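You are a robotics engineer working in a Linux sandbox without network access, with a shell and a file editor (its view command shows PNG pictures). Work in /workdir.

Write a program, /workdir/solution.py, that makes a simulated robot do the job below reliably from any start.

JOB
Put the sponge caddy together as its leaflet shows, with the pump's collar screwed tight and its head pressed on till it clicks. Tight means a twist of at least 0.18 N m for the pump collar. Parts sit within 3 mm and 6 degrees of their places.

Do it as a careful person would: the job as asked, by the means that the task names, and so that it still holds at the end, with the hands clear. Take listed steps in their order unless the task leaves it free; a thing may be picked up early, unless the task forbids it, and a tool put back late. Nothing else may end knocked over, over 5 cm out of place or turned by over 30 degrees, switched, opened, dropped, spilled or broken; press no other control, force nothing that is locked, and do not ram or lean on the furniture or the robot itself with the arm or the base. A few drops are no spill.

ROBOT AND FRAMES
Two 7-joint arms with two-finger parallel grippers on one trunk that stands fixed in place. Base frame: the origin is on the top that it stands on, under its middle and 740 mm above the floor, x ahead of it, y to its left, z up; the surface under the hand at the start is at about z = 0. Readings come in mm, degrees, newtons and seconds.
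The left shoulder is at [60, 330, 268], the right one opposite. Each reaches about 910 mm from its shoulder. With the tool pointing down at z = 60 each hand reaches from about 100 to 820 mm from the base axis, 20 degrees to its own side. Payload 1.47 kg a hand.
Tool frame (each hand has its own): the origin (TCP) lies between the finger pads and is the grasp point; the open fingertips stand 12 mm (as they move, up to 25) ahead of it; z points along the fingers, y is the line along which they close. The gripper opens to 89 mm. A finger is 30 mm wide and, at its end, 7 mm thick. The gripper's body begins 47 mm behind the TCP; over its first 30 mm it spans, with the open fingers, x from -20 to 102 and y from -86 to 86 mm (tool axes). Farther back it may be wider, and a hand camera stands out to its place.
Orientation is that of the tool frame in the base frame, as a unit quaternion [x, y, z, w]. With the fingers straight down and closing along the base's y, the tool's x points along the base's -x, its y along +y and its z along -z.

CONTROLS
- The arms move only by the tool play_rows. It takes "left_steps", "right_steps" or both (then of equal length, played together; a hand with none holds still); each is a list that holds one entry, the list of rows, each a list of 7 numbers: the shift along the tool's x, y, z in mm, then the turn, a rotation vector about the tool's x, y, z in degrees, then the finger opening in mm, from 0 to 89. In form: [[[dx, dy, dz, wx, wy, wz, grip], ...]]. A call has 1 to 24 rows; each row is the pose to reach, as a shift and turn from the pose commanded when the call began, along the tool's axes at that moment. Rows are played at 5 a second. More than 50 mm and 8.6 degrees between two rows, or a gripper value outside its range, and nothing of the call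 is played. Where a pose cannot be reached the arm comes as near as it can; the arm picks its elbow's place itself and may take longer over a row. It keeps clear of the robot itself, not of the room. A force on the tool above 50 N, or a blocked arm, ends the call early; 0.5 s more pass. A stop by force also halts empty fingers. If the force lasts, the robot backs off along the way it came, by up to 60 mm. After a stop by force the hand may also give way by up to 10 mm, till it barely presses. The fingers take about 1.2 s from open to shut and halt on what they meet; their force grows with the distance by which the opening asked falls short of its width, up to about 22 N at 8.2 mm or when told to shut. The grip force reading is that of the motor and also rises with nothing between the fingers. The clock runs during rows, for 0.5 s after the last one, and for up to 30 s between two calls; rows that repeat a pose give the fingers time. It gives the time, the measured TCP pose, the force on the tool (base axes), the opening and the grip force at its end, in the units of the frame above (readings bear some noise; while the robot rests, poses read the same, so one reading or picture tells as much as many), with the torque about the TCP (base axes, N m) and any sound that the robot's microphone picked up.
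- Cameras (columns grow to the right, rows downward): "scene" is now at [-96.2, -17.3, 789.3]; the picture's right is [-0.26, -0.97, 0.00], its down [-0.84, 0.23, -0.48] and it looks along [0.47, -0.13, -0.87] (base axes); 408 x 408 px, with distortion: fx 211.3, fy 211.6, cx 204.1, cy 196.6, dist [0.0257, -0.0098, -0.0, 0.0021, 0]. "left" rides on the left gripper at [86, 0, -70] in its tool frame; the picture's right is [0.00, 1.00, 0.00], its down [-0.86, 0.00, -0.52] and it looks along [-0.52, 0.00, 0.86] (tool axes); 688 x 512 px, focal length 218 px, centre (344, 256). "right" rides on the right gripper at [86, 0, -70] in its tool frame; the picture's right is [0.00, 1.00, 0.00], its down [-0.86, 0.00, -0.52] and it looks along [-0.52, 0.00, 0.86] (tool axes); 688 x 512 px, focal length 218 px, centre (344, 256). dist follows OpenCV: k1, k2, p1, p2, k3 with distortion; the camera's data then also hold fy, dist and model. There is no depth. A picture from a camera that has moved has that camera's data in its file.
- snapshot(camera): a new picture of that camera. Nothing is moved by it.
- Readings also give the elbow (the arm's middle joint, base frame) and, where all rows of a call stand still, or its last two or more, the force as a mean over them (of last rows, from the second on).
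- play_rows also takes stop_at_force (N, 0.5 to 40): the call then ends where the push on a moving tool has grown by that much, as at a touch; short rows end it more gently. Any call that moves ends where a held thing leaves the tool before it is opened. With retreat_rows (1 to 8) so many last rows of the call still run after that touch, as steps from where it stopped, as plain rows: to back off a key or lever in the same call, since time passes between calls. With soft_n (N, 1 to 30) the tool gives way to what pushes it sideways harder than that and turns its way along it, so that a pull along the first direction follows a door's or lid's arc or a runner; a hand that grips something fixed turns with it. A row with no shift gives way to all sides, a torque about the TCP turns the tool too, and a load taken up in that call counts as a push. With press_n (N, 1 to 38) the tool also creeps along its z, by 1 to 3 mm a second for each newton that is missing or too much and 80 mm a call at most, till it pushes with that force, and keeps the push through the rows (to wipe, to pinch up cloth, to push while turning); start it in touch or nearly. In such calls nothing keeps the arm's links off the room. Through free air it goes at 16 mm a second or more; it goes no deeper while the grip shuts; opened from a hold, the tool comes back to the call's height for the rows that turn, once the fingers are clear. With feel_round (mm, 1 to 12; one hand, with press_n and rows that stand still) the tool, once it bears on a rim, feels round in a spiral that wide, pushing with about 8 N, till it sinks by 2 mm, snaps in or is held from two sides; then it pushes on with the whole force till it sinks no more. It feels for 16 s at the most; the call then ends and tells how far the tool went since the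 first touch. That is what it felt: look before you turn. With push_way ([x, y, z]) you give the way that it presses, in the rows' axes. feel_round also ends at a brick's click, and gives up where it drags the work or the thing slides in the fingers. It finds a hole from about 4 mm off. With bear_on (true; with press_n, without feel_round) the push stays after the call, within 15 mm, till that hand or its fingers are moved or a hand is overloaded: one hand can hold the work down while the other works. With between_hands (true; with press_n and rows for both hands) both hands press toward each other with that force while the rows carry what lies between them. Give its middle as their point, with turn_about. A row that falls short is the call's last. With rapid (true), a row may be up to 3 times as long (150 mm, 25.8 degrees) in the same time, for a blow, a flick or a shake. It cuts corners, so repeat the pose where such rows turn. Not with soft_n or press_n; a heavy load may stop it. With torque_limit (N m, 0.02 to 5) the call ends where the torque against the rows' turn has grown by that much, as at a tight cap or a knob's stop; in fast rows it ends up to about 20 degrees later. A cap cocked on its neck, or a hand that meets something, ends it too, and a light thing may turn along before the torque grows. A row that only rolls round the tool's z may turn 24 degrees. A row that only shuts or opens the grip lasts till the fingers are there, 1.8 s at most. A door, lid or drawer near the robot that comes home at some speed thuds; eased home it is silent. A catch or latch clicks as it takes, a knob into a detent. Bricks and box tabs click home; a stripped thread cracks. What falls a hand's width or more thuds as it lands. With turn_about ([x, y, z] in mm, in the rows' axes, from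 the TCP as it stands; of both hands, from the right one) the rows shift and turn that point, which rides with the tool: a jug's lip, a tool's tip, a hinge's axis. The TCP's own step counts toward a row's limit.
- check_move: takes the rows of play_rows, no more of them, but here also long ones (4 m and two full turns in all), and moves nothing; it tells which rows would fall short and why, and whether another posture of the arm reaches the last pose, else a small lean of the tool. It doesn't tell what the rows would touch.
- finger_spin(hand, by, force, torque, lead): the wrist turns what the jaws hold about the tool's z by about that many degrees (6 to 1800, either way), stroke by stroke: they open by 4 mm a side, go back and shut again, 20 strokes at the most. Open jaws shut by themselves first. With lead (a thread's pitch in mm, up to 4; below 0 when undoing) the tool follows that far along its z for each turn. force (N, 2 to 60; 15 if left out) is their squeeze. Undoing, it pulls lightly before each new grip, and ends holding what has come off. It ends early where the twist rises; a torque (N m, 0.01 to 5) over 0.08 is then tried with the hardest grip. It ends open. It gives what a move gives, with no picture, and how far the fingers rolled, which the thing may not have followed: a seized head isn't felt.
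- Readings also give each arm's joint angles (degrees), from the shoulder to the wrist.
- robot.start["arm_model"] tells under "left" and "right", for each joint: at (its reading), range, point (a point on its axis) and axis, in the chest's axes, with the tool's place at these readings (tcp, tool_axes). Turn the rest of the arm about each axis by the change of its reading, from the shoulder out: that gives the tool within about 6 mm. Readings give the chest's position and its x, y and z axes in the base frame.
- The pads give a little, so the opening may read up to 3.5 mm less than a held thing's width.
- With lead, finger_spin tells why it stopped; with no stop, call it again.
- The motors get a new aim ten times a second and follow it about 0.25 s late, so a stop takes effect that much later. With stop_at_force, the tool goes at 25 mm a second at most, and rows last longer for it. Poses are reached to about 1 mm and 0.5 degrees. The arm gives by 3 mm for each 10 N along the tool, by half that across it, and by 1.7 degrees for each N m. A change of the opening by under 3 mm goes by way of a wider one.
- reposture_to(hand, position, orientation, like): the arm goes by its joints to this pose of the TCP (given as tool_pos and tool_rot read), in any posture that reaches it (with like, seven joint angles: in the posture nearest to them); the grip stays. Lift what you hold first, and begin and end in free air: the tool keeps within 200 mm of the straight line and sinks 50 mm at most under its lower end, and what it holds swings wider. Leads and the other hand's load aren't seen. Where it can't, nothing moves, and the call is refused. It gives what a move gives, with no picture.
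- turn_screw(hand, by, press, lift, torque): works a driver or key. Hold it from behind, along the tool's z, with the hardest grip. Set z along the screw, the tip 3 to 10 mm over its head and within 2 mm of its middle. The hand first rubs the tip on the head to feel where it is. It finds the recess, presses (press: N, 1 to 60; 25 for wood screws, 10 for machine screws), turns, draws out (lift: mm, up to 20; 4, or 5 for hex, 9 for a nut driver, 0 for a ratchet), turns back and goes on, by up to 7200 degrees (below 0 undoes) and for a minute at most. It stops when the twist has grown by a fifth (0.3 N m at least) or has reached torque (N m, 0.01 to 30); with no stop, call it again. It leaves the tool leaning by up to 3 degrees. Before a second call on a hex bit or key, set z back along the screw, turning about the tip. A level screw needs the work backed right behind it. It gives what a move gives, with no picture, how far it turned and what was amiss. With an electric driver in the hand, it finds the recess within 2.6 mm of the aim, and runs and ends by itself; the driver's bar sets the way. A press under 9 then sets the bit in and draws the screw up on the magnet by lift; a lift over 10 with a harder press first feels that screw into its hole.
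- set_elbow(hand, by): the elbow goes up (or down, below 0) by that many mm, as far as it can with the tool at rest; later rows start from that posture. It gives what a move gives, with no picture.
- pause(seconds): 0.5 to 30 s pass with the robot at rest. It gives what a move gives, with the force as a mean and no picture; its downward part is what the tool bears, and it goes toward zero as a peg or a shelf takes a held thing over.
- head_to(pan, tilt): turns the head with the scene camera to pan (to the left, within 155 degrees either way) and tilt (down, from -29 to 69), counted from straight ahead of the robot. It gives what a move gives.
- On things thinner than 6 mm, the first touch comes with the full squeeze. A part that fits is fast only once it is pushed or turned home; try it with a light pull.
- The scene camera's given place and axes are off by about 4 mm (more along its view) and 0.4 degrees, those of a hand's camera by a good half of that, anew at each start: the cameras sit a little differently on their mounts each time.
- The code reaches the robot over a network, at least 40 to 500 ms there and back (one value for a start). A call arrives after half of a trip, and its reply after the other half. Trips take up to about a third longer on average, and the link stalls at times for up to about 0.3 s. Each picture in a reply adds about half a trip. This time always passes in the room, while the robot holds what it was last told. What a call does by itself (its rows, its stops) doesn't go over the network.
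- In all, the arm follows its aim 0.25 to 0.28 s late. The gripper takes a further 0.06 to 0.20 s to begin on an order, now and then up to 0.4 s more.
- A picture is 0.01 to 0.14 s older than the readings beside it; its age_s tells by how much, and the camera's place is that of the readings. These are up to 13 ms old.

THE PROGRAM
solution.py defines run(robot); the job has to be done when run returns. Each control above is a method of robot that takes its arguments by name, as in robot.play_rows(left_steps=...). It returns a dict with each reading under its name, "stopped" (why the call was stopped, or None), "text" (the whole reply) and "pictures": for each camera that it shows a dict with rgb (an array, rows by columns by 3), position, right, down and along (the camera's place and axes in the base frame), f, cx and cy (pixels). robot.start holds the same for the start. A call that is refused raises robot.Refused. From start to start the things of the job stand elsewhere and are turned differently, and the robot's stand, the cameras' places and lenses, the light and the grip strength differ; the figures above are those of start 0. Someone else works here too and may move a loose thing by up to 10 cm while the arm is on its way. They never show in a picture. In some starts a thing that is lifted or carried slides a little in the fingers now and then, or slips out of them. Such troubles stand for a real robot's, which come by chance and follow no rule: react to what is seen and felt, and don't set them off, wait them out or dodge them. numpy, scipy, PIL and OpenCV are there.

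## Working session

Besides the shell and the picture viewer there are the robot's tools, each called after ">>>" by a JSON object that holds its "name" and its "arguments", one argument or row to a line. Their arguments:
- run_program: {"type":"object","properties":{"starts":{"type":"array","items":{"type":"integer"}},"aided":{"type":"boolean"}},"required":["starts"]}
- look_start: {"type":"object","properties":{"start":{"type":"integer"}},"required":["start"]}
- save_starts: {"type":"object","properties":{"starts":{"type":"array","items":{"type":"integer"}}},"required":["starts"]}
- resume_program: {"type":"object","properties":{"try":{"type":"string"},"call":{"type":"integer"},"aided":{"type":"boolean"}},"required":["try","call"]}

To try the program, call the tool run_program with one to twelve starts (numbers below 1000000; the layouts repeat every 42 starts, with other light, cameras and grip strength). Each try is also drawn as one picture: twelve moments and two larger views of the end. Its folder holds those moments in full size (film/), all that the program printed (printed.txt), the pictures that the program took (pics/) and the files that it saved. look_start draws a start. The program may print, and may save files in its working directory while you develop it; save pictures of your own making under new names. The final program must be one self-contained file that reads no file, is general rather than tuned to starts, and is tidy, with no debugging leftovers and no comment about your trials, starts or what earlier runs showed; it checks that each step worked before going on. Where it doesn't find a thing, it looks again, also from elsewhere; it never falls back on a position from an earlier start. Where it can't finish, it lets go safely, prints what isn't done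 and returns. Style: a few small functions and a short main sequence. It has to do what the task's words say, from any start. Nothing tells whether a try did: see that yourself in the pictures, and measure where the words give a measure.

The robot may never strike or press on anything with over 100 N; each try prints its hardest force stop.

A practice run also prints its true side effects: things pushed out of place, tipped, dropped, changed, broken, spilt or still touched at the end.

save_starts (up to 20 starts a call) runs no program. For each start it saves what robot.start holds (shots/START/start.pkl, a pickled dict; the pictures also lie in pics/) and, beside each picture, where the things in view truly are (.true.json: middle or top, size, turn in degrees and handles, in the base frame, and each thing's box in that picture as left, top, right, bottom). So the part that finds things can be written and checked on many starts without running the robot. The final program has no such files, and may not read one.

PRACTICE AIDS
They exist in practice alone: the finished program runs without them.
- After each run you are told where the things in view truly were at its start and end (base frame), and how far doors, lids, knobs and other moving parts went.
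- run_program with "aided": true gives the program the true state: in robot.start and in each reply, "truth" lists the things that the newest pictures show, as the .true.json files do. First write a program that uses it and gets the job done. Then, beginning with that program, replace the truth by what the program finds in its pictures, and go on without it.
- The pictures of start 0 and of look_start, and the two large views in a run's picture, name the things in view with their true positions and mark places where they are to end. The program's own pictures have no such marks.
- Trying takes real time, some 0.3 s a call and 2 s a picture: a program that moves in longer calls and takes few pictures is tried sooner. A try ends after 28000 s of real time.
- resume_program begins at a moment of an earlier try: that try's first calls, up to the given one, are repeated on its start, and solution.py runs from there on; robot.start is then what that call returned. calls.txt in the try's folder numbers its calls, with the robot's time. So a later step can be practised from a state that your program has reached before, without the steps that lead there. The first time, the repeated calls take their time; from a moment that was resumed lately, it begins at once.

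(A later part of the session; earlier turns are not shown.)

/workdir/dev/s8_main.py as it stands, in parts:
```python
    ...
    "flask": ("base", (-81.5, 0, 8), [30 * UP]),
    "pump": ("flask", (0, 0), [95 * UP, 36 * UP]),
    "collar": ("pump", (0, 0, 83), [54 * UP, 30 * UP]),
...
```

```bash
cd /workdir/dev; sed -i 's/"pump": ("flask", (0, 0), \[95/"pump": ("flask", (0, 0, 22), [95/' s8_main.py; grep -n '"pump": ("flask"' s8_main.py; cat s7_job.py
```

```text
10:    "pump": ("flask", (0, 0, 22), [95 * UP, 36 * UP]),


# ---------------------------------------------------------------- handling the parts

IN_HAND = np.array([1, 0.3, 0.8, 0.3, 1.2, 0.4])  # how a thing can shift in the fingers, along and about the tool's axes
SEATED = np.array([0.7, 0.9, 1, 0.8, 0.8, 0.6])  # and in its seat, about its foot
NEARLY = 6  # a thing that stops so near to its seat is let go, and then looked at
TOUCH, PRESS = 4, 22  # N: to set a thing in its seat, and to make the head click
ABOVE = 20 * UP  # from where the hand first looks at a seat's entry
SPARE_AREA = Box((-300, 175), (-320, 335), (-1, 1))  # on the mat: where parts may be set aside


@dataclass
class Seat:
    """Where a thing goes: poses in the frame of its parent, or of the table, and the shifts from which it enters."""
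    parent: Thing
    places: np.ndarray
    entries: list

    @property
    def origin(self):
        return self.parent.pose if self.parent else np.eye(4)

    def allows(self, grip):
        return grip.firm or not self.parent

    def frames(self, shape):
        return np.vstack([shape.twins(self.origin @ place) for place in self.places])

    def nearest(self, thing):
        frames = [thing.shape.twin(self.origin @ place, thing.pose) for place in self.places]
        return min(frames, key=lambda frame: sum(apart(frame, thing.pose)))

    def shifts(self):
        return np.array(self.entries) @ self.origin[:3, :3].T

    def receive(self, thing):
        """Counts the thing as fitted here. A round one is then taken to face the same way as the base."""
        thing.pose, thing.fitted = self.origin @ self.places[0], True
        self.parent.contents += (thing,)


def on_table(places):
    return Seat(None, places, [8 * UP])


@dataclass
class Transfer:
    grip: Grip
    take: Way
    leave: Way
    seat: Seat

    @property
    def cost(self):
        return self.grip.cost + self.take.cost + self.leave.cost + 0.3 * self.take.arm.parked

    @property
    def awkwardness(self):
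        """The cost, not counting what has to be cleared away from the seat."""
        return self.cost - IN_THE_WAY * self.leave.blockers.bit_count()


def held_grip(arm):
    """The grip on the held thing: as it was planned, unless the thing has shifted in the fingers."""
    tool = inv(arm.load.pose) @ arm.tool
    return arm.hold if max(apart(tool, arm.hold.tool)) < 3.5 else replace(arm.hold, tool=tool)


class Fitter(Cell):
    """Picks parts up and puts them in their seats."""

    def loose(self, but=None):
        """The parts that may be set aside."""
        return [thing for thing in self.scene.known([but])
                if thing.pinches and not thing.fitted and thing.name not in (*HOLDERS, "base")]

    def leave_ways(self, planner, arm, grip, thing, seat):
        """Ways to set the thing in the seat with this grip.

        It costs more to see little of the seat's owner, or to leave a thing turned otherwise than the base."""
        frames, shifts = seat.frames(thing.shape), seat.shifts()[::-1]
        cargo = apply(shifted(frames[:, None], [0 * UP, shifts[0] / 2, *shifts]), thing.shape.hull)
        own = bits(self.things["base"].family() + [seat.parent]) if seat.parent else 0
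        blockers = merged(planner.terrain.meets(cargo, 2, -1)) & ~own
        ways = planner.grip_ways(arm, grip, frames, [*shifts, shifts[-1] + ABOVE], blockers)
        for way in ways:
            if seat.parent:
                seen = arm.camera.takes_in(way.tools[-1], apply(seat.origin, seat.parent.shape.hull))
                way.cost += 20 * max(0, 0.3 - seen)
            elif thing.shape.period == 360 and len(frames) > 1:
                way.cost += abs(yaw_of(inv(self.things["base"].pose) @ way.tools[0] @ inv(grip.tool))) / 120
        return sorted(ways, key=lambda way: way.cost)

    def transfer(self, thing, seat):
        """The best way to take the thing to the seat in one grip, if there is any."""
        planner, best = self.planner(thing.family(), self.loose(thing)), None
        for grip in thing.grips:
            if best and best.cost < grip.cost + 1.2:
                break
            grip = replace(grip, play=PLAY / 2) if self.setbacks > 3 else grip
            for arm in self.arms if seat.allows(grip) else ():
                takes = planner.grip_ways(arm, grip, thing.shape.twins(thing.pose), [40 * UP], fold=True)
                leaves = takes and self.leave_ways(planner, arm, grip, thing, seat)
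                plan = leaves and Transfer(grip, takes[0], leaves[0], seat)
                best = plan if plan and (not best or plan.cost < best.cost) else best
        return best

    def free_spots(self, thing, avoid, without, count):
        """Roomy spots on the table, within reach and away from the points to avoid, once the things without are gone."""
        taken = (self.scene.heights(self.scene.known(without)).ravel() > 0) | ~SPARE_AREA.holds(self.scene.on_mat)
        taken[cells_of(avoid)] = True
        room = CELL * cv2.distanceTransform(np.uint8(~taken).reshape(CELLS), cv2.DIST_L2, 5).ravel()
        room -= norm(thing.shape.size[:2] if thing.shape.period else thing.shape.size[:1]) / 2
        reaches = np.array([norm((FLOOR - arm.chain.shoulder)[:, :2]) for arm in self.arms])
        merit = np.minimum(room, 50) - 0.2 * np.sum(np.abs(reaches - reaches.clip(280, 600)), 0)
        merit -= 0.02 * norm(FLOOR - thing.middle) + 9e3 * (room < 8)
        for _ in range(count):
            yield FLOOR[merit.argmax()]
            merit[norm(FLOOR - FLOOR[merit.argmax()]) < 60] -= 100

    def free_seats(self, thing, avoid):
        """Places away from the points to avoid, for each way in which the thing can stay there."""
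        spots = [*self.free_spots(thing, avoid, [thing], 5), *self.free_spots(thing, avoid, [thing, *self.loose()], 3)]
        if thing.name in HOLDERS:
            holder, height = self.things[HOLDERS[thing.name][0]], HOLDERS[thing.name][1]
            yield Seat(holder, [pose(height * UP)], [(holder.shape.high[2] - height + 4) * UP])
        upright, *fallen = thing.shape.rests
        for rest in [upright] * (thing.shape not in (PUMP, RAIL)) + thing.shape.leanings * (not thing.upright) + fallen:
            yaws = np.arange(0, thing.shape.period or 1 if rest[2, 2] > 0.99 else 360, 30)
            centred = shifted(rest, -apply(rest, thing.shape.middle)[0] * (1, 1, 0))
            yield on_table((pose(np.array(spots)[:, None], yaws) @ centred).reshape(-1, 4, 4))

    def fitting_grips(self, thing, seat, grips):
        """The best few arms and grips to set the thing in its seat with, each after its cost."""
        planner, found = self.planner(thing.family(), self.loose(thing)), []
        for grip, arm in product(grips, self.arms):
            if seat.allows(grip) and grip.cost < min([9] + [cost for cost, *_ in found]) + 0.6:
                found += [(grip.cost + way.cost - IN_THE_WAY * way.blockers.bit_count(), arm, grip)
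                          for way in self.leave_ways(planner, arm, grip, thing, seat)[:1]]
        return sorted(found, key=lambda entry: entry[0])[:8]

    def relay(self, thing, goal):
        """A free seat from which the thing is easily taken on to the goal, and the best way to get it there."""
        planner = self.planner(thing.family(), self.loose(thing))
        for seat in self.free_seats(thing, NOWHERE):
            frames, costs = seat.frames(thing.shape), np.full(len(seat.places), np.inf)
            grips = [grip for grip in thing.grips if over_table(grip, thing.shape.twins(frames[0])).any()]
            for cost, arm, grip in self.fitting_grips(thing, goal, grips):
                for way in planner.grip_ways(arm, grip, frames, [40 * UP]):
                    np.minimum.at(costs, way.choice * len(costs) // len(frames), cost + way.cost)
            plans = {}
            for slack in (0.8, 2, 3.5, 6) if np.isfinite(costs.min()) else ():
                if slack + 1.5 < min(plans, default=np.inf):
                    plan = self.transfer(thing, replace(seat, places=np.array(seat.places)[costs < costs.min() + slack]))
                    plans.update({plan.cost + slack: plan} if plan else {})
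            if plans:
                return plans[min(plans)]
        return None

    def advance(self, thing, seat):
        """Takes the thing to its seat, or does one thing that has to come first; tells whether it is there."""
        holder = next((arm for arm in self.arms if arm.load), None)
        if holder and self.setbacks % 3 != 2:
            self.put(holder, holder.load.seat)
        elif holder:
            self.set_down(holder)
        elif plan := self.best_plan(thing, seat):
            self.carry_out(thing, plan)
        else:
            self.set_aside(thing, thing.middle[None])
            raise Failed(f"the {thing.name} could not be taken to its seat from where it lay")
        return thing.fitted

    def best_plan(self, thing, seat):
        """The way straight to the seat, unless the thing is better set down in the open first and gripped anew."""
        plan = self.transfer(thing, seat)
        if plan and (plan.awkwardness < 3.5 or thing.moves > 1 or thing.name in HOLDERS or thing.shape is BASE):
            return plan
        relay = self.relay(thing, seat)
        if not plan and not relay and not thing.upright:
            return self.relay(thing, next(free for free in self.free_seats(thing, NOWHERE) if not free.parent))
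        return relay if relay and (not plan or relay.awkwardness < plan.awkwardness - 1) else plan

    def set_aside(self, thing, avoid, depth=0):
        print("set aside", thing.name)  # dbg
        for seat in self.free_seats(thing, avoid):
            if plan := self.transfer(thing, seat):
                return self.carry_out(thing, plan, depth)
        raise Failed(f"no hand can get hold of the {thing.name}")

    def carry_out(self, thing, plan, depth=0):
        print("plan", thing.name, "" if plan.seat.parent else "table", plan.take.arm.name, f"grip {plan.grip.cost:.1f} cost {plan.cost:.1f}", *[(round(np.degrees(np.arccos(-w.tools[0][2, 2].clip(-1, 1)))), w.postures[0].round().astype(int).tolist(), w.blockers) for w in (plan.take, plan.leave)])  # dbg
        cargo = apply(plan.leave.tools[[0, 3]] @ inv(plan.grip.tool), thing.shape.hull).reshape(-1, 3)
        if self.make_room([plan.take, plan.leave], cargo, depth) and self.take(thing, plan.take, plan.grip):
            self.put(plan.take.arm, plan.seat)

    def make_room(self, ways, cargo=NOWHERE, depth=0):
        """Tells whether the ways are free; if not, sets one thing aside that is in them."""
        blockers = [thing for thing in self.loose() if any(way.blockers & thing.bit for way in ways)]
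        if blockers and depth > 2:
            raise Failed(f"the {blockers[0].name} is in the way")
        if blockers:
            points = np.vstack([cargo, *[apply(way.tools, np.vstack(hand_points(70))).reshape(-1, 3) for way in ways]])
            self.set_aside(blockers[0], points[points[:, 2] < 130], depth + 1)
        return not blockers

    def reach_for(self, thing, way, opening, alone=True):
        """Looks at the thing from just behind the grip and brings the fingers round it; false if it has moved."""
        arm, expected = way.arm, thing.pose
        arm.grip(min(opening, arm.opening))
        self.travel(arm, way.postures[2], alone)
        arm.grip(opening)
        if not self.measure(thing, [arm.picture()]):
            raise Missing(thing, "is no longer where it was")
        distance, angle = apart(expected, thing.pose)
        if distance > 4 or angle > 5:
            return False
        goal, behind = thing.pose @ inv(expected) @ way.tools[[0, 2]]
        arm.move(behind, goal @ pose((0, 0, -0.5 * BACK_OFF)), hold=0)
        arm.glide(goal, step=5, stop_at_force=5)
        if apart(arm.tool, goal)[0] > (7 if self.setbacks else 3):
            arm.move(behind)
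            raise Failed(f"the fingers met something at the {thing.name}")
        if arm.stopped:
            arm.move(arm.tool @ pose((0, 0, -1.5)))
        return True

    def take(self, thing, way, grip):
        """Grips the thing, which squares it up between the fingers, and draws it out of any seat."""
        arm = way.arm
        if not self.reach_for(thing, way, grip.opening):
            return False
        arm.grip(0)
        print("gripped", thing.name, arm.width, arm.force)  # dbg
        if not max(grip.width - 4, 1) < arm.width < grip.width + 3:
            self.withdraw(arm, grip.opening)
            raise Failed(f"the fingers did not get hold of the {thing.name}")
        thing.pose = thing.shape.twin(thing.pose, arm.tool @ inv(grip.tool))
        askew = inv(arm.tool) @ thing.pose @ grip.tool
        thing.place(arm.tool @ pose(askew[:3, 3] * (1, 0, 1), rot=rotation(rotvec(askew[:3, :3]) * Y)) @ inv(grip.tool))
        arm.load, arm.hold = thing, grip
        if thing.seat and thing.seat.parent:
            self.back_out(arm, thing.seat)
        return True

    @staticmethod
    def back_out(arm, seat):
        """Draws the held thing out of its seat the way it went in."""
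        thing, shifts = arm.load, seat.shifts()
        off = (thing.pose - seat.nearest(thing))[:3, 3]
        along = unit(shifts[-1]) * (off @ unit(shifts[-1]))
        if norm(off - along) < 12:
            arm.move(*shifted(arm.tool, [*shifts[::-1], shifts[0] + ABOVE] - along), step=10)

    @staticmethod
    def withdraw(arm, opening):
        arm.load = None
        arm.grip(opening)
        arm.move(arm.tool @ pose((0, 0, -BACK_OFF)), step=15)

    def line_up(self, arm, seat):
        """Looks at the held thing and its seat; gives the pose of the tool that has the thing in the seat."""
        thing, views = arm.load, [arm.picture()]
        if seat.parent in self.things["base"].family():
            self.look_at_caddy(views, seat.parent)
        elif seat.parent:
            self.measure(seat.parent, views)
        if thing.shape is HEAD:
            self.scene.find_spout(thing, views)
        arm.unsure = not self.scene.track(thing, views, IN_HAND, arm.tool)
        return seat.nearest(thing) @ inv(thing.pose) @ arm.tool

    def insert(self, arm, seat, reaches):
        """Brings the held thing from above its entry home; tells whether it got there.

        Each time it is caught, it feels round as far as the next of the reaches (0: it is lifted and aimed anew)."""
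        shifts, home = seat.shifts(), self.line_up(arm, seat)
        if np.any(np.greater(apart(arm.tool, shifted(home, shifts[0] + ABOVE)), (20, 10))):
            raise Failed(f"the {arm.load.name} is not lined up as planned")
        for last, shift in zip([shifts[0] + ABOVE, *shifts], shifts):
            if not arm.glide(shifted(home, last), shifted(home, shift), step=5, stop_at_force=5):
                print("stopped before entry", (arm.tool - home)[:3, 3].round(1), arm.force)  # dbg
                return False
            home = self.line_up(arm, seat)
        outward, clicks = unit(shifts[-1]), arm.load.shape is HEAD and seat.parent is not None
        arm.glide(shifted(home, shifts[-1]))
        arm.heard, near = "", NEARLY + 3 * clicks
        for reach in (*reaches, None):
            arm.glide(shifted(home, -5 * outward), step=4, stop_at_force=TOUCH)
            if (arm.tool - home)[:3, 3] @ outward > near:
                home = self.line_up(arm, seat)
            off = (arm.tool - home)[:3, 3]
            print("insert", arm.load.name, off.round(1), arm.force, bool(arm.stopped), arm.heard)  # dbg
            if off @ outward < near:
                return not clicks or self.click(arm, home)
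            if reach is None or not seat.parent:
                return False
            if reach:
                arm.play(arm.aim[None], press_n=TOUCH + 1, feel_round=reach, push_way=(-outward @ arm.aim[:3, :3]).tolist())
                print("felt", (arm.tool - home)[:3, 3].round(1), arm.force, arm.heard, str(arm.stopped)[:12])  # dbg
                home, near = shifted(arm.tool, -outward * ((arm.tool - home)[:3, 3] @ outward)), 2 * NEARLY
            else:
                aside = off - outward * (off @ outward) + np.cross(outward, CHANCE.normal(0, 0.4, 3))
                home = shifted(home, -0.6 * aside.clip(-1.5, 1.5))
                arm.glide(shifted(arm.tool, 4 * outward), shifted(home, (off @ outward + 4) * outward))

    @staticmethod
    def click(arm, home):
        """Presses the head down the stem; tells whether it was heard to click."""
        if (arm.tool - home)[2, 3] > -3:
            arm.glide(shifted(home, -13 * UP), step=4, stop_at_force=PRESS)
        print("click", (arm.tool - home)[:3, 3].round(1), arm.force, arm.heard)  # dbg
        return "snap" in arm.heard

    def put(self, arm, seat):
        """Sets the held thing in the seat, lets go and looks at it."""
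        thing, grip = arm.load, held_grip(arm)
        thing.seat = seat
        ways = self.leave_ways(self.planner(), arm, grip, thing, seat)
        if not ways:
            raise Failed(f"the {thing.name} cannot be set there with this grip")
        self.travel(arm, ways[0].postures[-1])
        round_foot = thing.shape is HEAD or not thing.shape.period
        for reaches in [(2, 3.5), (3, 4.5), (5, 6.5)] if round_foot else [(0, 0, 0), (0, 0, 2, 3.5), (0, 3, 5)]:
            if self.insert(arm, seat, reaches):
                break
            self.back_out(arm, seat)
            if arm.unsure:
                self.let_go(arm)
        else:
            raise Failed(f"the {thing.name} does not go in")
        arm.ease()
        self.withdraw(arm, grip.opening)
        thing.place(seat.nearest(thing))
        thing.moves += 1
        views = [arm.picture()]
        if thing.shape is HEAD and seat.parent:
            seat.receive(thing)
            self.look_at_caddy(views, thing)
        elif seat.parent in self.things["base"].family():
            self.inspect(thing, seat, views)
            seat.receive(thing)
        elif not self.measure(thing, views):
            raise Missing(thing, "did not stay where it was set down")

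    def inspect(self, thing, seat, views, proud=2.5):
        """Makes sure that the thing is in its seat and stands no more than so proud; in doubt, more views are taken."""
        for doubt in (False, True):
            views = views + (self.views_of(thing.middle, thing.middle[2] + 140) if doubt else [])
            self.look_at_caddy(views, seat.parent)
            thing.place(seat.nearest(thing))
            seated = thing.pose
            seen = self.scene.track(thing, views, SEATED, seated)
            depth = (thing.pose - seated)[:3, 3] @ unit(seat.shifts()[-1])
            if seen and np.all(np.less((depth, *apart(seated, thing.pose)), (proud, 5, 5.5))):
                return thing.place(seated)
        raise Failed(f"the {thing.name} does not sit right") if seen else Missing(thing, "is not seen in its seat")

    def set_down(self, arm):
        """Gets rid of what the hand holds, on the first free seat that it reaches."""
        for seat in self.free_seats(arm.load, NOWHERE) if self.setbacks < 6 else ():
            if self.leave_ways(self.planner(), arm, held_grip(arm), arm.load, seat):
                return self.put(arm, seat)
        self.let_go(arm)

    def let_go(self, arm):
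        """Lowers what the hand holds over a free spot and lets it go as it touches, however it then lies."""
        thing, planner = arm.load, self.planner()
        for seat in (replace(seat, entries=[50 * UP]) for seat in self.free_seats(thing, NOWHERE) if not seat.parent):
            if ways := self.leave_ways(planner, arm, arm.hold, thing, seat):
                self.travel(arm, ways[0].postures[-1])
                self.lower(arm)
                raise Missing(thing, "was let go where it touched the table")
        raise Failed(f"there is no place to set the {thing.name} down")

    def stand_clear(self):
        """Sets down whatever is held, if need be straight below, and parks both arms."""
        for arm in sorted(self.parking, key=lambda arm: (arm.load is None, arm.parked)):
            for action in (self.set_down, self.lower, self.park):
                try:
                    if arm.load or action == self.park:
                        action(arm)
                except Failed as trouble:
                    print(trouble)

    def lower(self, arm):
        arm.glide(shifted(arm.tool, -arm.tool[2, 3] * UP), step=5, stop_at_force=3)
        self.withdraw(arm, held_grip(arm).opening)

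    def persist(self, action):
        """Repeats an action until it tells that it is done, looking for what has gone missing in between."""
        self.setbacks, self.left.dead_ends, self.right.dead_ends = 0, [], []
        for _ in range(40):
            try:
                for thing in self.things.values():
                    if thing.lost:
                        self.find(thing)
                if action():
                    return
            except Failed as trouble:
                self.setbacks += 1
                if self.setbacks > 12:
                    raise
                self.note_setback(trouble)
        raise Failed("the work does not get on")
```

```bash
cd /workdir/dev; cat s4_scene.py; cat t69.py; cat /tmp/e2.py
```

```text
# ---------------------------------------------------------------- what is where

SEEN = 0.38  # the rating from which a thing counts as seen
CELL, CORNER, CELLS = 2.0, np.array([-450.0, -1000.0]), (700, 900)
FLOOR = lattice(*[low + CELL * (np.arange(count) + 0.5) for low, count in zip(CORNER, CELLS)], [0])
ROOM, COLUMNS = 1, {"left": 2, "right": 4}  # the marks of what is not a thing
# What to keep out of, measured from the work mat's middle: two walls, the next work place and its sloping board.
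KEEP_OUT = [Box((402, 9e3), (-9e3, 9e3), (-1, 2000)), Box((-9e3, 9e3), (-9e3, -350), (-1, 2000)),
            Box((-220, 9e3), (500, 9e3), (-1, 200)),
            *[Box((176 + 0.56 * z, 9e3), (366, 9e3), (-1, z + 10)) for z in range(0, 270, 10)]]
WORK_AREA = Box((-400, 330), (-340, 480), (-1, 300))


@dataclass(eq=False)
class Thing:
    name: str
    shape: Shape
    pinches: list = ()
    pose: np.ndarray = None
    fitted: bool = False
    lost: bool = False  # its pose is then where it was last
    moves: int = 0  # how often it has been set down
    seat: object = None  # where it is bound, or was last put
    number: int = 0
    contents: tuple = ()

    @property
    def bit(self):
        return 1 << self.number

    @property
    def middle(self):
        return apply(self.pose, self.shape.middle)[0]

    @property
    def upright(self):
        return self.pose[2, 2] > 0.99

    @cached_property
    def grips(self):
        return sorted((grip for pinch in self.pinches for grip in pinch.grips(self.shape)), key=lambda grip: grip.cost)

    def family(self):
        """The thing and all that stands in it."""
        return [self] + [member for thing in self.contents for member in thing.family()]

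    def carry(self, move):
        for member in self.family():
            member.pose = move @ member.pose

    def place(self, frame):
        if self.pose is None:
            self.pose = frame
        self.carry(self.shape.twin(frame, self.pose) @ inv(self.pose))


def bits(things):
    return sum({thing.bit for thing in things})


def cells_of(points):
    index = ((points[..., :2] - CORNER) / CELL).astype(np.int32)
    return index[..., 0].clip(0, CELLS[0] - 1) * CELLS[1] + index[..., 1].clip(0, CELLS[1] - 1)


def widened(image, reach):
    """Each cell takes the highest value within about reach mm."""
    steps = round(reach / CELL)
    square = cv2.dilate(image, np.ones((3, 3)), iterations=(steps + 1) // 2)
    return cv2.dilate(square, cv2.getStructuringElement(cv2.MORPH_CROSS, (3, 3)), iterations=steps // 2)


def coded(heights, number):
    """Heights with the number of what they belong to in their last five bits."""
    return (32 * np.ceil(np.maximum(heights, 0) * 2) + number).astype(np.float32)


class Scene:
    """The places of the things and the errors of the cameras, with one joint measure of doubt."""

    def __init__(self, arms, things, mat):
        self.arms, self.things, self.mat = arms, things, mat
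        for number, thing in enumerate(things, 3):
            thing.number = number
        self.on_mat = apply(inv(mat), FLOOR)
        self.room = coded(np.max([box.z[1] * box.holds(self.on_mat) for box in KEEP_OUT], 0), 0)
        self.room[norm(FLOOR) < 48] = coded(2000, 0)  # the head's mast
        for number, arm in enumerate(arms, 1):
            self.room[norm((FLOOR - arm.chain.shoulder)[:, :2]) < 62] = coded(320, number)
        self.wide_room = widened(self.room.reshape(CELLS), 56).astype(np.int32)  # as far as the links always keep off

    def known(self, but=()):
        return [thing for thing in self.things if thing.pose is not None and thing not in but]

    def heights(self, things):
        """The coded heights of the room with these things in it."""
        tops = self.room.copy()
        for thing in things:
            points = apply(thing.pose, thing.shape.skin)
            np.maximum.at(tops, cells_of(points), coded(points[:, 2] + 0.5, thing.number))
        return tops.reshape(CELLS)

    def looks(self, thing, views):
        return ((view, view.cover(self.known([thing]))) for view in views)

    def ground(self, others):
        """The axes of a lattice over the work area, and a test of points for lying on it but not on these things."""
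        inside = WORK_AREA.holds(self.on_mat)
        free = inside & (cv2.erode(widened(self.heights(others), 10), np.ones((7, 7))).ravel() == 0)
        area = [np.arange(low, high, 5) for low, high in zip(FLOOR[inside].min(0)[:2], FLOOR[inside].max(0)[:2])]
        return area, lambda points: free[cells_of(points)]

    def on_ground(self, shape, rests, looks, others):
        """The best pose and its rating for each of the ways in which a shape can lie on the free table."""
        starts = [guesses(shape, rest, looks, *self.ground(others)) for rest in rests]
        found = [polish(shape, improve(shape, frames, looks, 3 * FLAT)[0], looks) for frames in starts if len(frames)]
        return [(max(frame, frame @ pose(yaw=180), key=lambda option: support(shape, option, looks)), score)
                for frame, score in found]

    def on_things(self, thing, looks, others):
        """Likely poses on or against the other things near where the thing was last."""
        shape, heights = thing.shape, self.heights([other for other in others if other.shape is not RAIL])
        tops = cv2.erode(heights, np.ones((3, 3))).ravel() // 32 / 2
        near = (widened(heights, shape.size.max() / 2).ravel() > 0) & (norm((FLOOR - thing.middle)[:, :2]) < 220)

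        def sunk(shape, frames):
            points = apply(frames, some(shape.hull, 100))
            return (tops[cells_of(points)] - points[..., 2]).max(-1)

        starts = tumbles(shape, looks, self.ground(others)[0], lambda points: near[cells_of(points)], sunk)
        for first in range(len(starts) // 8):
            frame = improve(shape, starts[first::6], looks, np.repeat([5, 10], 3))[0]
            frame = improve(shape, frame[None], looks, np.repeat([3, 5], 3))[0]
            if abs(sunk(shape, frame)) < 6:
                yield frame

    def search(self, thing, views, rest):
        """Looks for the thing all over the table, standing like this."""
        others = self.known()
        for frame, score in self.on_ground(thing.shape, [rest], list(self.looks(thing, views)), others):
            print("search", thing.name, round(score, 2), frame[:3, 2:].T.round(1).tolist())  # dbg
            thing.pose = frame if score > SEEN else None

    def recover(self, thing, views, rests, hints, unsure):
        """Puts a lost thing where the views best show it, however it lies; tells how well they do, from 0 to 1.

        It is also looked for near the poses hints. The things unsure may have moved too."""
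        shape, others, last = thing.shape, self.known([*thing.family(), *unsure]), thing.pose
        looks = [(view, view.cover(others)) for view in views]
        news = [(view.beside(others, apply(self.mat, MAT_OUTLINE)), cover) for view, cover in looks]
        tried = [(frame, 2 * FLAT, 0) for frame, _ in self.on_ground(shape, rests, news, others)]
        tried += [(improve(shape, np.array(hints), looks, np.full(6, reach))[0], np.ones(6), 0.02) for reach in (2, 5, 10) if len(hints)]
        tried += [(frame, np.full(6, 3), 0.03) for frame in (self.on_things(thing, news, others) if shape.lies else ())]

        def judged(frame, spread, handicap):
            thing.place(frame)
            fit = measure({thing: looks}, {thing: (spread, pose(thing.middle))}, (3, 2, 1.5, 1, 0.7, 0.5))
            scores = [rate(shape, thing.pose[None], seen)[0][0] for seen in (looks, news)]
            turned_over = thing.pose[2, :3] @ last[2, :3] < 0.5
            print("   ", thing.name, f"{(2 * fit + sum(scores)) / 4 - handicap - 0.03 * turned_over:.2f} fit {fit:.2f}", np.round(scores, 2), handicap, thing.middle.round(), thing.pose[:3, 2].round(2))  # dbg
            return (2 * fit + sum(scores)) / 4 - handicap - 0.03 * turned_over, thing.pose, spread, handicap

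        found = sorted((judged(*entry) for entry in tried), key=lambda entry: -entry[0])
        end_for_end = pose(shape.middle, rot=spin(X, 180)) @ pose(-shape.middle)
        found += [judged(improve(shape, (frame @ end_for_end)[None], looks, 3 * spread)[0], spread, handicap)
                  for _, frame, spread, handicap in found[:3]]
        merit, frame, *_ = max([(0, last), *found], key=lambda entry: entry[0])
        thing.place(frame if merit > SEEN else last)
        return merit

    def track(self, thing, views, spread, basis=None, near=False):
        """Measures the thing where it is; false if the views show that it is not there.

        It should be off by no more than spread, along and about the axes of basis. Unless it can only be near,
        a pose farther off is taken if it fits much better."""
        looks, expected, found = list(self.looks(thing, views)), thing.pose, []
        basis = pose(thing.middle) if basis is None else basis
        worth = rate(thing.shape, expected[None], looks)[1][0]
        print("  track", thing.name, f"worth {worth:.2f}", end=" ")  # dbg
        if worth < 0.15:
            print()  # dbg
            return True
        for scale, handicap in [(0, 1), (2, 1.25), (6, 1.35)][:1 if near else 3]:
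            if not found or worth > 0.3 and max(fit for fit, _ in found) < 0.72 / handicap:
                thing.place(improve(thing.shape, expected[None], looks, scale * spread, basis)[0] if scale else expected)
                fit = measure({thing: looks}, {thing: (max(scale, 1) * spread, basis)}, (1.5, 1, 0.7, 0.5, 0.5))
                found.append((fit / handicap, thing.pose))
        fit, frame = max(found, key=lambda entry: entry[0])
        score = rate(thing.shape, frame[None], looks)[0][0] * (worth + 0.1) / worth
        self.last = fit, score, [entry[0] for entry in found]  # dbg
        print(np.round([entry[0] for entry in found], 2), f"score {score:.2f}", (inv(basis) @ frame @ inv(expected) @ basis)[:3, 3].round(1), rotvec((inv(basis) @ frame @ inv(expected) @ basis)[:3, :3]).round(1), "" if score + fit > 2 * SEEN else "UNSEEN")  # dbg
        seen = score + fit > 2 * SEEN
        thing.place(frame if seen else expected)
        return seen

    def find_spout(self, head, views):
        """The head is round where it is gripped, so it may have turned about its axis."""
        frames = head.pose @ pose(yaw=span(45, 1.5))
        head.place(frames[rate(HEAD, frames, list(self.looks(head, views)), 1)[0].argmax()])

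    def calibrate(self, views):
        """Measures the cameras' errors together with the places of the things."""
        things = [thing for thing in self.known() if thing.shape not in (LEAFLET, TRAY)]
        for reaches in (np.geomspace(9, 4, 10), np.geomspace(4, 1.5, 10), np.geomspace(1.5, 0.5, 6)):
            doubts = {thing: (4 * FLAT + (0, 0, 0, 1, 1, 0) * np.array(thing.pose[2, 3] > 1), thing.pose) for thing in things}
            doubts.update({arm.camera: (np.repeat([3, 0.3], 3), None) for arm in self.arms})
            fit = measure({thing: self.looks(thing, views) for thing in things}, doubts, reaches)
            print("calibrated", round(fit, 2), [arm.camera.error.round(2).tolist() for arm in self.arms])  # dbg


def measure(looks, doubts, reaches):
    """Moves things and corrects cameras till the edges fit the looks at each thing; tells how well, from 0 to 1.

    doubts: how far each may be off, along and about the axes of a pose. reaches: how far edges are sought, by rounds."""
    edges = [(thing, view, *visible_edges(thing.shape, thing.pose, view, cover))
             for thing in looks for view, cover in looks[thing]]
    slots = {member: 6 * number + np.arange(6) for number, member in enumerate(doubts)}
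    firmness = np.concatenate([spread for spread, _ in doubts.values()]) ** -2.0
    moved = np.zeros(len(firmness))
    for reach in reaches:
        certainty, pull, fits = np.diag(firmness), -firmness * moved, [np.zeros(10)]
        for thing, view, points, ways in (entry for entry in edges if len(entry[2]) > 10):
            points, ahead = apply(thing.pose, points), apply(thing.pose, points + ways)
            normals = unit((view.project(ahead) - view.project(points))[:, ::-1] * (1, -1))
            offsets, weights, fit = edge_misfit(view, points, normals, reach)
            slopes, used = pixel_slopes(view, points, normals, doubts[thing][1]), slots[thing]
            if view.camera in slots:
                slopes = np.hstack([slopes, -pixel_slopes(view, points, normals, view.frame)])
                used = np.append(used, slots[view.camera])
            certainty[np.ix_(used, used)] += slopes.T @ (slopes * weights[:, None])
            pull[used] += slopes.T @ (weights * offsets)
            fits.append(fit)
        steps = np.linalg.solve(certainty, pull)
        moved += steps
        for member, (_, basis) in doubts.items():
            if member in looks:
                member.place(nudged(member.pose, steps[slots[member]], basis))
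            else:
                member.error += steps[slots[member]]
    return np.concatenate(fits).mean()


def edge_misfit(view, points, normals, reach):
    """How many pixels off each edge point is, how much that counts, and how well it fits, from 0 to 1."""
    scale = view.focal / np.median(apply(inv(view.frame), points)[:, 2])
    reach, blur = min(1 + reach * scale, 9), 0.25 + 0.25 * scale
    offsets, clearness = edge_offsets(view, points, normals, reach)
    weights = np.square(clearness / (1 + np.square(offsets / (0.35 * reach))))
    return offsets, weights * 30 / (30 + weights.sum()) / blur ** 2, clearness * np.exp(-0.5 * np.square(offsets / blur))
from dv import *
for s,ks in((123,(96,99,101)),(122,(88,91,130,141,144,146)),(121,(84,87,89)),(124,(96,99,101))):
  for k in ks:
    e,sc,th,vs=event(40,k,s,'before');t=th['head'];p=t.pose.copy();sc.find_spout(t,vs);print(s,k,'spout',yaw_of(inv(p)@t.pose).round(1),end=' ');sc.track(t,vs,*e['args'])
import sys;sys.path.insert(0,'/workdir/dev')
from ed import *
sub('s1_shapes.py','''HEAD = Shape("black", [Turned([(3.9, 0), (11.4, 0), (11.4, 13.5), (13.2, 13.5), (13.2, 19.8), (0, 21), (0, 12), (3.9, 12)]),
                       rod((12, 0, 17), (40, 0, 17), 3.4)], mark=(0, 0, 12),''','''HEAD = Shape("black", [Turned([(3.9, 0), (11.5, 0), (11.5, 13.5), (13.3, 13.5), (13.3, 19.5), (11.1, 21), (0, 21), (0, 12),
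                               (3.9, 12)]), rod((12, 0, 17.3), (39.4, 0, 15.5), 3.3)], mark=(0, 0, 12),''')
sub('s6_cell.py','spare((32, 0, 17), Y, 7, 2, cost=3)','spare((32, 0, 16), Y, 7, 2, cost=3)')
sub('s6_cell.py','spare((14.3, 4.9 * y, 17)','spare((14.3, 4.9 * y, 16.5)')
sub('s4_scene.py','''    def calibrate(self, views):''','''    def find_spout(self, head, views):
        """The head is round where it is gripped, so it may have turned about its axis."""
        frames = head.pose @ pose(yaw=span(45, 1.5))
        head.place(frames[rate(HEAD, frames, list(self.looks(head, views)), 1)[0].argmax()])

    def calibrate(self, views):''')
sub('s6_cell.py','''        if part is not base:
            self.scene.track''','''        if part.shape is HEAD:
            self.scene.find_spout(part, views)
        if part is not base:
            self.scene.track''')
sub('s7_job.py','''    entries: list
    push: float = 4

    @property
    def clicks(self):
        return self.push > 10

''','''    entries: list

''')
sub('s7_job.py','return Seat(None, places, [8 * UP], 3)','return Seat(None, places, [8 * UP])')
sub('s7_job.py','''ABOVE = 20 * UP''','''TOUCH, PRESS = 4, 22  # N: to set a thing in its seat, and to make the head click
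ABOVE = 20 * UP''')
sub('s7_job.py','''        if not self.scene.track(thing, views, IN_HAND, arm.tool):
            print(f"the {thing.name} is hard to see in the fingers")
''','''        if thing.shape is HEAD:
            self.scene.find_spout(thing, views)
        arm.unsure = not self.scene.track(thing, views, IN_HAND, arm.tool)
''')
sub('s3_arm.py','''        self.load, self.hold, self.opening, self.parked, self.heard, self.dead_ends = None, None, 89.0, False, "", []
''','''        self.load, self.hold, self.unsure = None, None, False  # what it holds, how, and whether that is in doubt
        self.opening, self.parked, self.heard, self.dead_ends = 89.0, False, "", []
''')
sub('s3_arm.py','''"""One arm, its newest readings, what it holds (load), with which grip (hold), and postures that led nowhere."""''','''"""One arm, its newest readings, and the postures that led nowhere."""''')
s=open('s7_job.py').read()
a=s.index('        outward, near = unit(shifts[-1]), NEARLY');b=s.index('    def inspect(')
s=s[:a]+'''        outward, clicks = unit(shifts[-1]), arm.load.shape is HEAD
        arm.glide(shifted(home, shifts[-1]))
        arm.heard, near = "", NEARLY + 3 * clicks
        for reach in (*reaches, None):
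            arm.glide(shifted(home, -5 * outward), step=4, stop_at_force=TOUCH)
            if (arm.tool - home)[:3, 3] @ outward > near:
                home = self.line_up(arm, seat)
            off = (arm.tool - home)[:3, 3]
            print("insert", arm.load.name, off.round(1), arm.force, bool(arm.stopped), arm.heard)  # dbg
            if off @ outward < near:
                return not clicks or self.click(arm, home)
            if reach is None or not seat.parent:
                return False
            if reach:
                arm.play(arm.aim[None], press_n=TOUCH + 1, feel_round=reach, push_way=(-outward @ arm.aim[:3, :3]).tolist())
                print("felt", (arm.tool - home)[:3, 3].round(1), arm.force, arm.heard, str(arm.stopped)[:12])  # dbg
                home, near = shifted(arm.tool, -outward * ((arm.tool - home)[:3, 3] @ outward)), 2 * NEARLY
            else:
                aside = off - outward * (off @ outward) + np.cross(outward, CHANCE.normal(0, 0.4, 3))
                home = shifted(home, -0.6 * aside.clip(-1.5, 1.5))
                arm.glide(shifted(arm.tool, 4 * outward), shifted(home, (off @ outward + 4) * outward))

    @staticmethod
    def click(arm, home):
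        """Presses the head down the stem; tells whether it was heard to click."""
        if (arm.tool - home)[2, 3] > -3:
            arm.glide(shifted(home, -13 * UP), step=4, stop_at_force=PRESS)
        print("click", (arm.tool - home)[:3, 3].round(1), arm.force, arm.heard)  # dbg
        return "snap" in arm.heard

    def put(self, arm, seat):
        """Sets the held thing in the seat, lets go and looks at it."""
        thing, grip = arm.load, held_grip(arm)
        thing.seat = seat
        ways = self.leave_ways(self.planner(), arm, grip, thing, seat)
        if not ways:
            raise Failed(f"the {thing.name} cannot be set there with this grip")
        self.travel(arm, ways[0].postures[-1])
        round_foot = thing.shape is HEAD or not thing.shape.period
        for reaches in [(2, 3.5), (3, 4.5), (5, 6.5)] if round_foot else [(0, 0, 0), (0, 0, 2, 3.5), (0, 3, 5)]:
            if self.insert(arm, seat, reaches):
                break
            self.back_out(arm, seat)
            if arm.unsure:
                self.let_go(arm)
        else:
            raise Failed(f"the {thing.name} does not go in")
        arm.ease()
        self.withdraw(arm, grip.opening)
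        thing.place(seat.nearest(thing))
        thing.moves += 1
        views = [arm.picture()]
        if thing.shape is HEAD and seat.parent:
            seat.receive(thing)
            self.look_at_caddy(views, thing)
        elif seat.parent in self.things["base"].family():
            self.inspect(thing, seat, views)
            seat.receive(thing)
        elif not self.measure(thing, views):
            raise Missing(thing, "did not stay where it was set down")

'''+s[b:]
s=s.replace('outward, clicks = unit(shifts[-1]), arm.load.shape is HEAD','outward, clicks = unit(shifts[-1]), arm.load.shape is HEAD and seat.parent is not None')
a=s.index('    def set_down(');b=s.index('    def stand_clear(')
s=s[:a]+'''    def set_down(self, arm):
        """Gets rid of what the hand holds, on the first free seat that it reaches."""
        for seat in self.free_seats(arm.load, NOWHERE) if self.setbacks < 6 else ():
            if self.leave_ways(self.planner(), arm, held_grip(arm), arm.load, seat):
                return self.put(arm, seat)
        self.let_go(arm)

    def let_go(self, arm):
        """Lowers what the hand holds over a free spot and lets it go as it touches, however it then lies."""
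        thing, planner = arm.load, self.planner()
        for seat in (replace(seat, entries=[50 * UP]) for seat in self.free_seats(thing, NOWHERE) if not seat.parent):
            if ways := self.leave_ways(planner, arm, arm.hold, thing, seat):
                self.travel(arm, ways[0].postures[-1])
                self.lower(arm)
                raise Missing(thing, "was let go where it touched the table")
        raise Failed(f"there is no place to set the {thing.name} down")

'''+s[b:]
open('s7_job.py','w').write(s)
s=open('s8_main.py').read()
a=s.index('LEAFLET_STEPS = {');b=s.index('STEADYING =')
blk=s[a:b].replace(', 4),','),').replace(', 22),','),').replace(', 4)}',')}').replace("its place there, the shifts to line it up at, and the push (N)","its place there, and the shifts to line it up at")
s=s[:a]+blk+s[b:]
open('s8_main.py','w').write(s)
sub('s8_main.py','''        parent, place, entries, push = LEAFLET_STEPS[name]
        return Seat(self.things[parent], [pose(place)], entries, push)''','''        parent, place, entries = LEAFLET_STEPS[name]
        return Seat(self.things[parent], [pose(place)], entries)''')
sub('s8_main.py','''    def steps(self):''','''    def aim_spout(self):
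        """Tells whether the fitted head's spout points along the caddy; if not, turns it that way."""
        head, base = self.things["head"], self.things["base"]
        print("spout", yaw_of(inv(head.pose) @ base.pose).round(1))  # dbg
        if abs(yaw_of(inv(head.pose) @ base.pose)) < 3:
            return True
        planner, grips = self.planner([head]), [grip for grip in head.grips if grip.firm]
        ways = (way for grip, arm in product(grips, self.arms) for way in planner.grip_ways(arm, grip, head.pose[None], [UP]))
        if not (way := next(ways, None)):
            raise Failed("no hand gets to the head")
        if self.reach_for(head, way, grips[0].opening):
            way.arm.grip(0)
            turn = head.pose @ pose(yaw=yaw_of(inv(head.pose) @ base.pose)) @ inv(head.pose)
            way.arm.glide(turn @ way.arm.tool, torque_limit=0.12)
            self.withdraw(way.arm, grips[0].opening)
            self.look_at_caddy([way.arm.picture()], head)
        return False

    def steps(self):''')
sub('s8_main.py','''                yield "tighten the collar", self.tighten
''','''                yield "tighten the collar", self.tighten
            elif name == "head":
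                yield "aim the spout", self.aim_spout
''')
```

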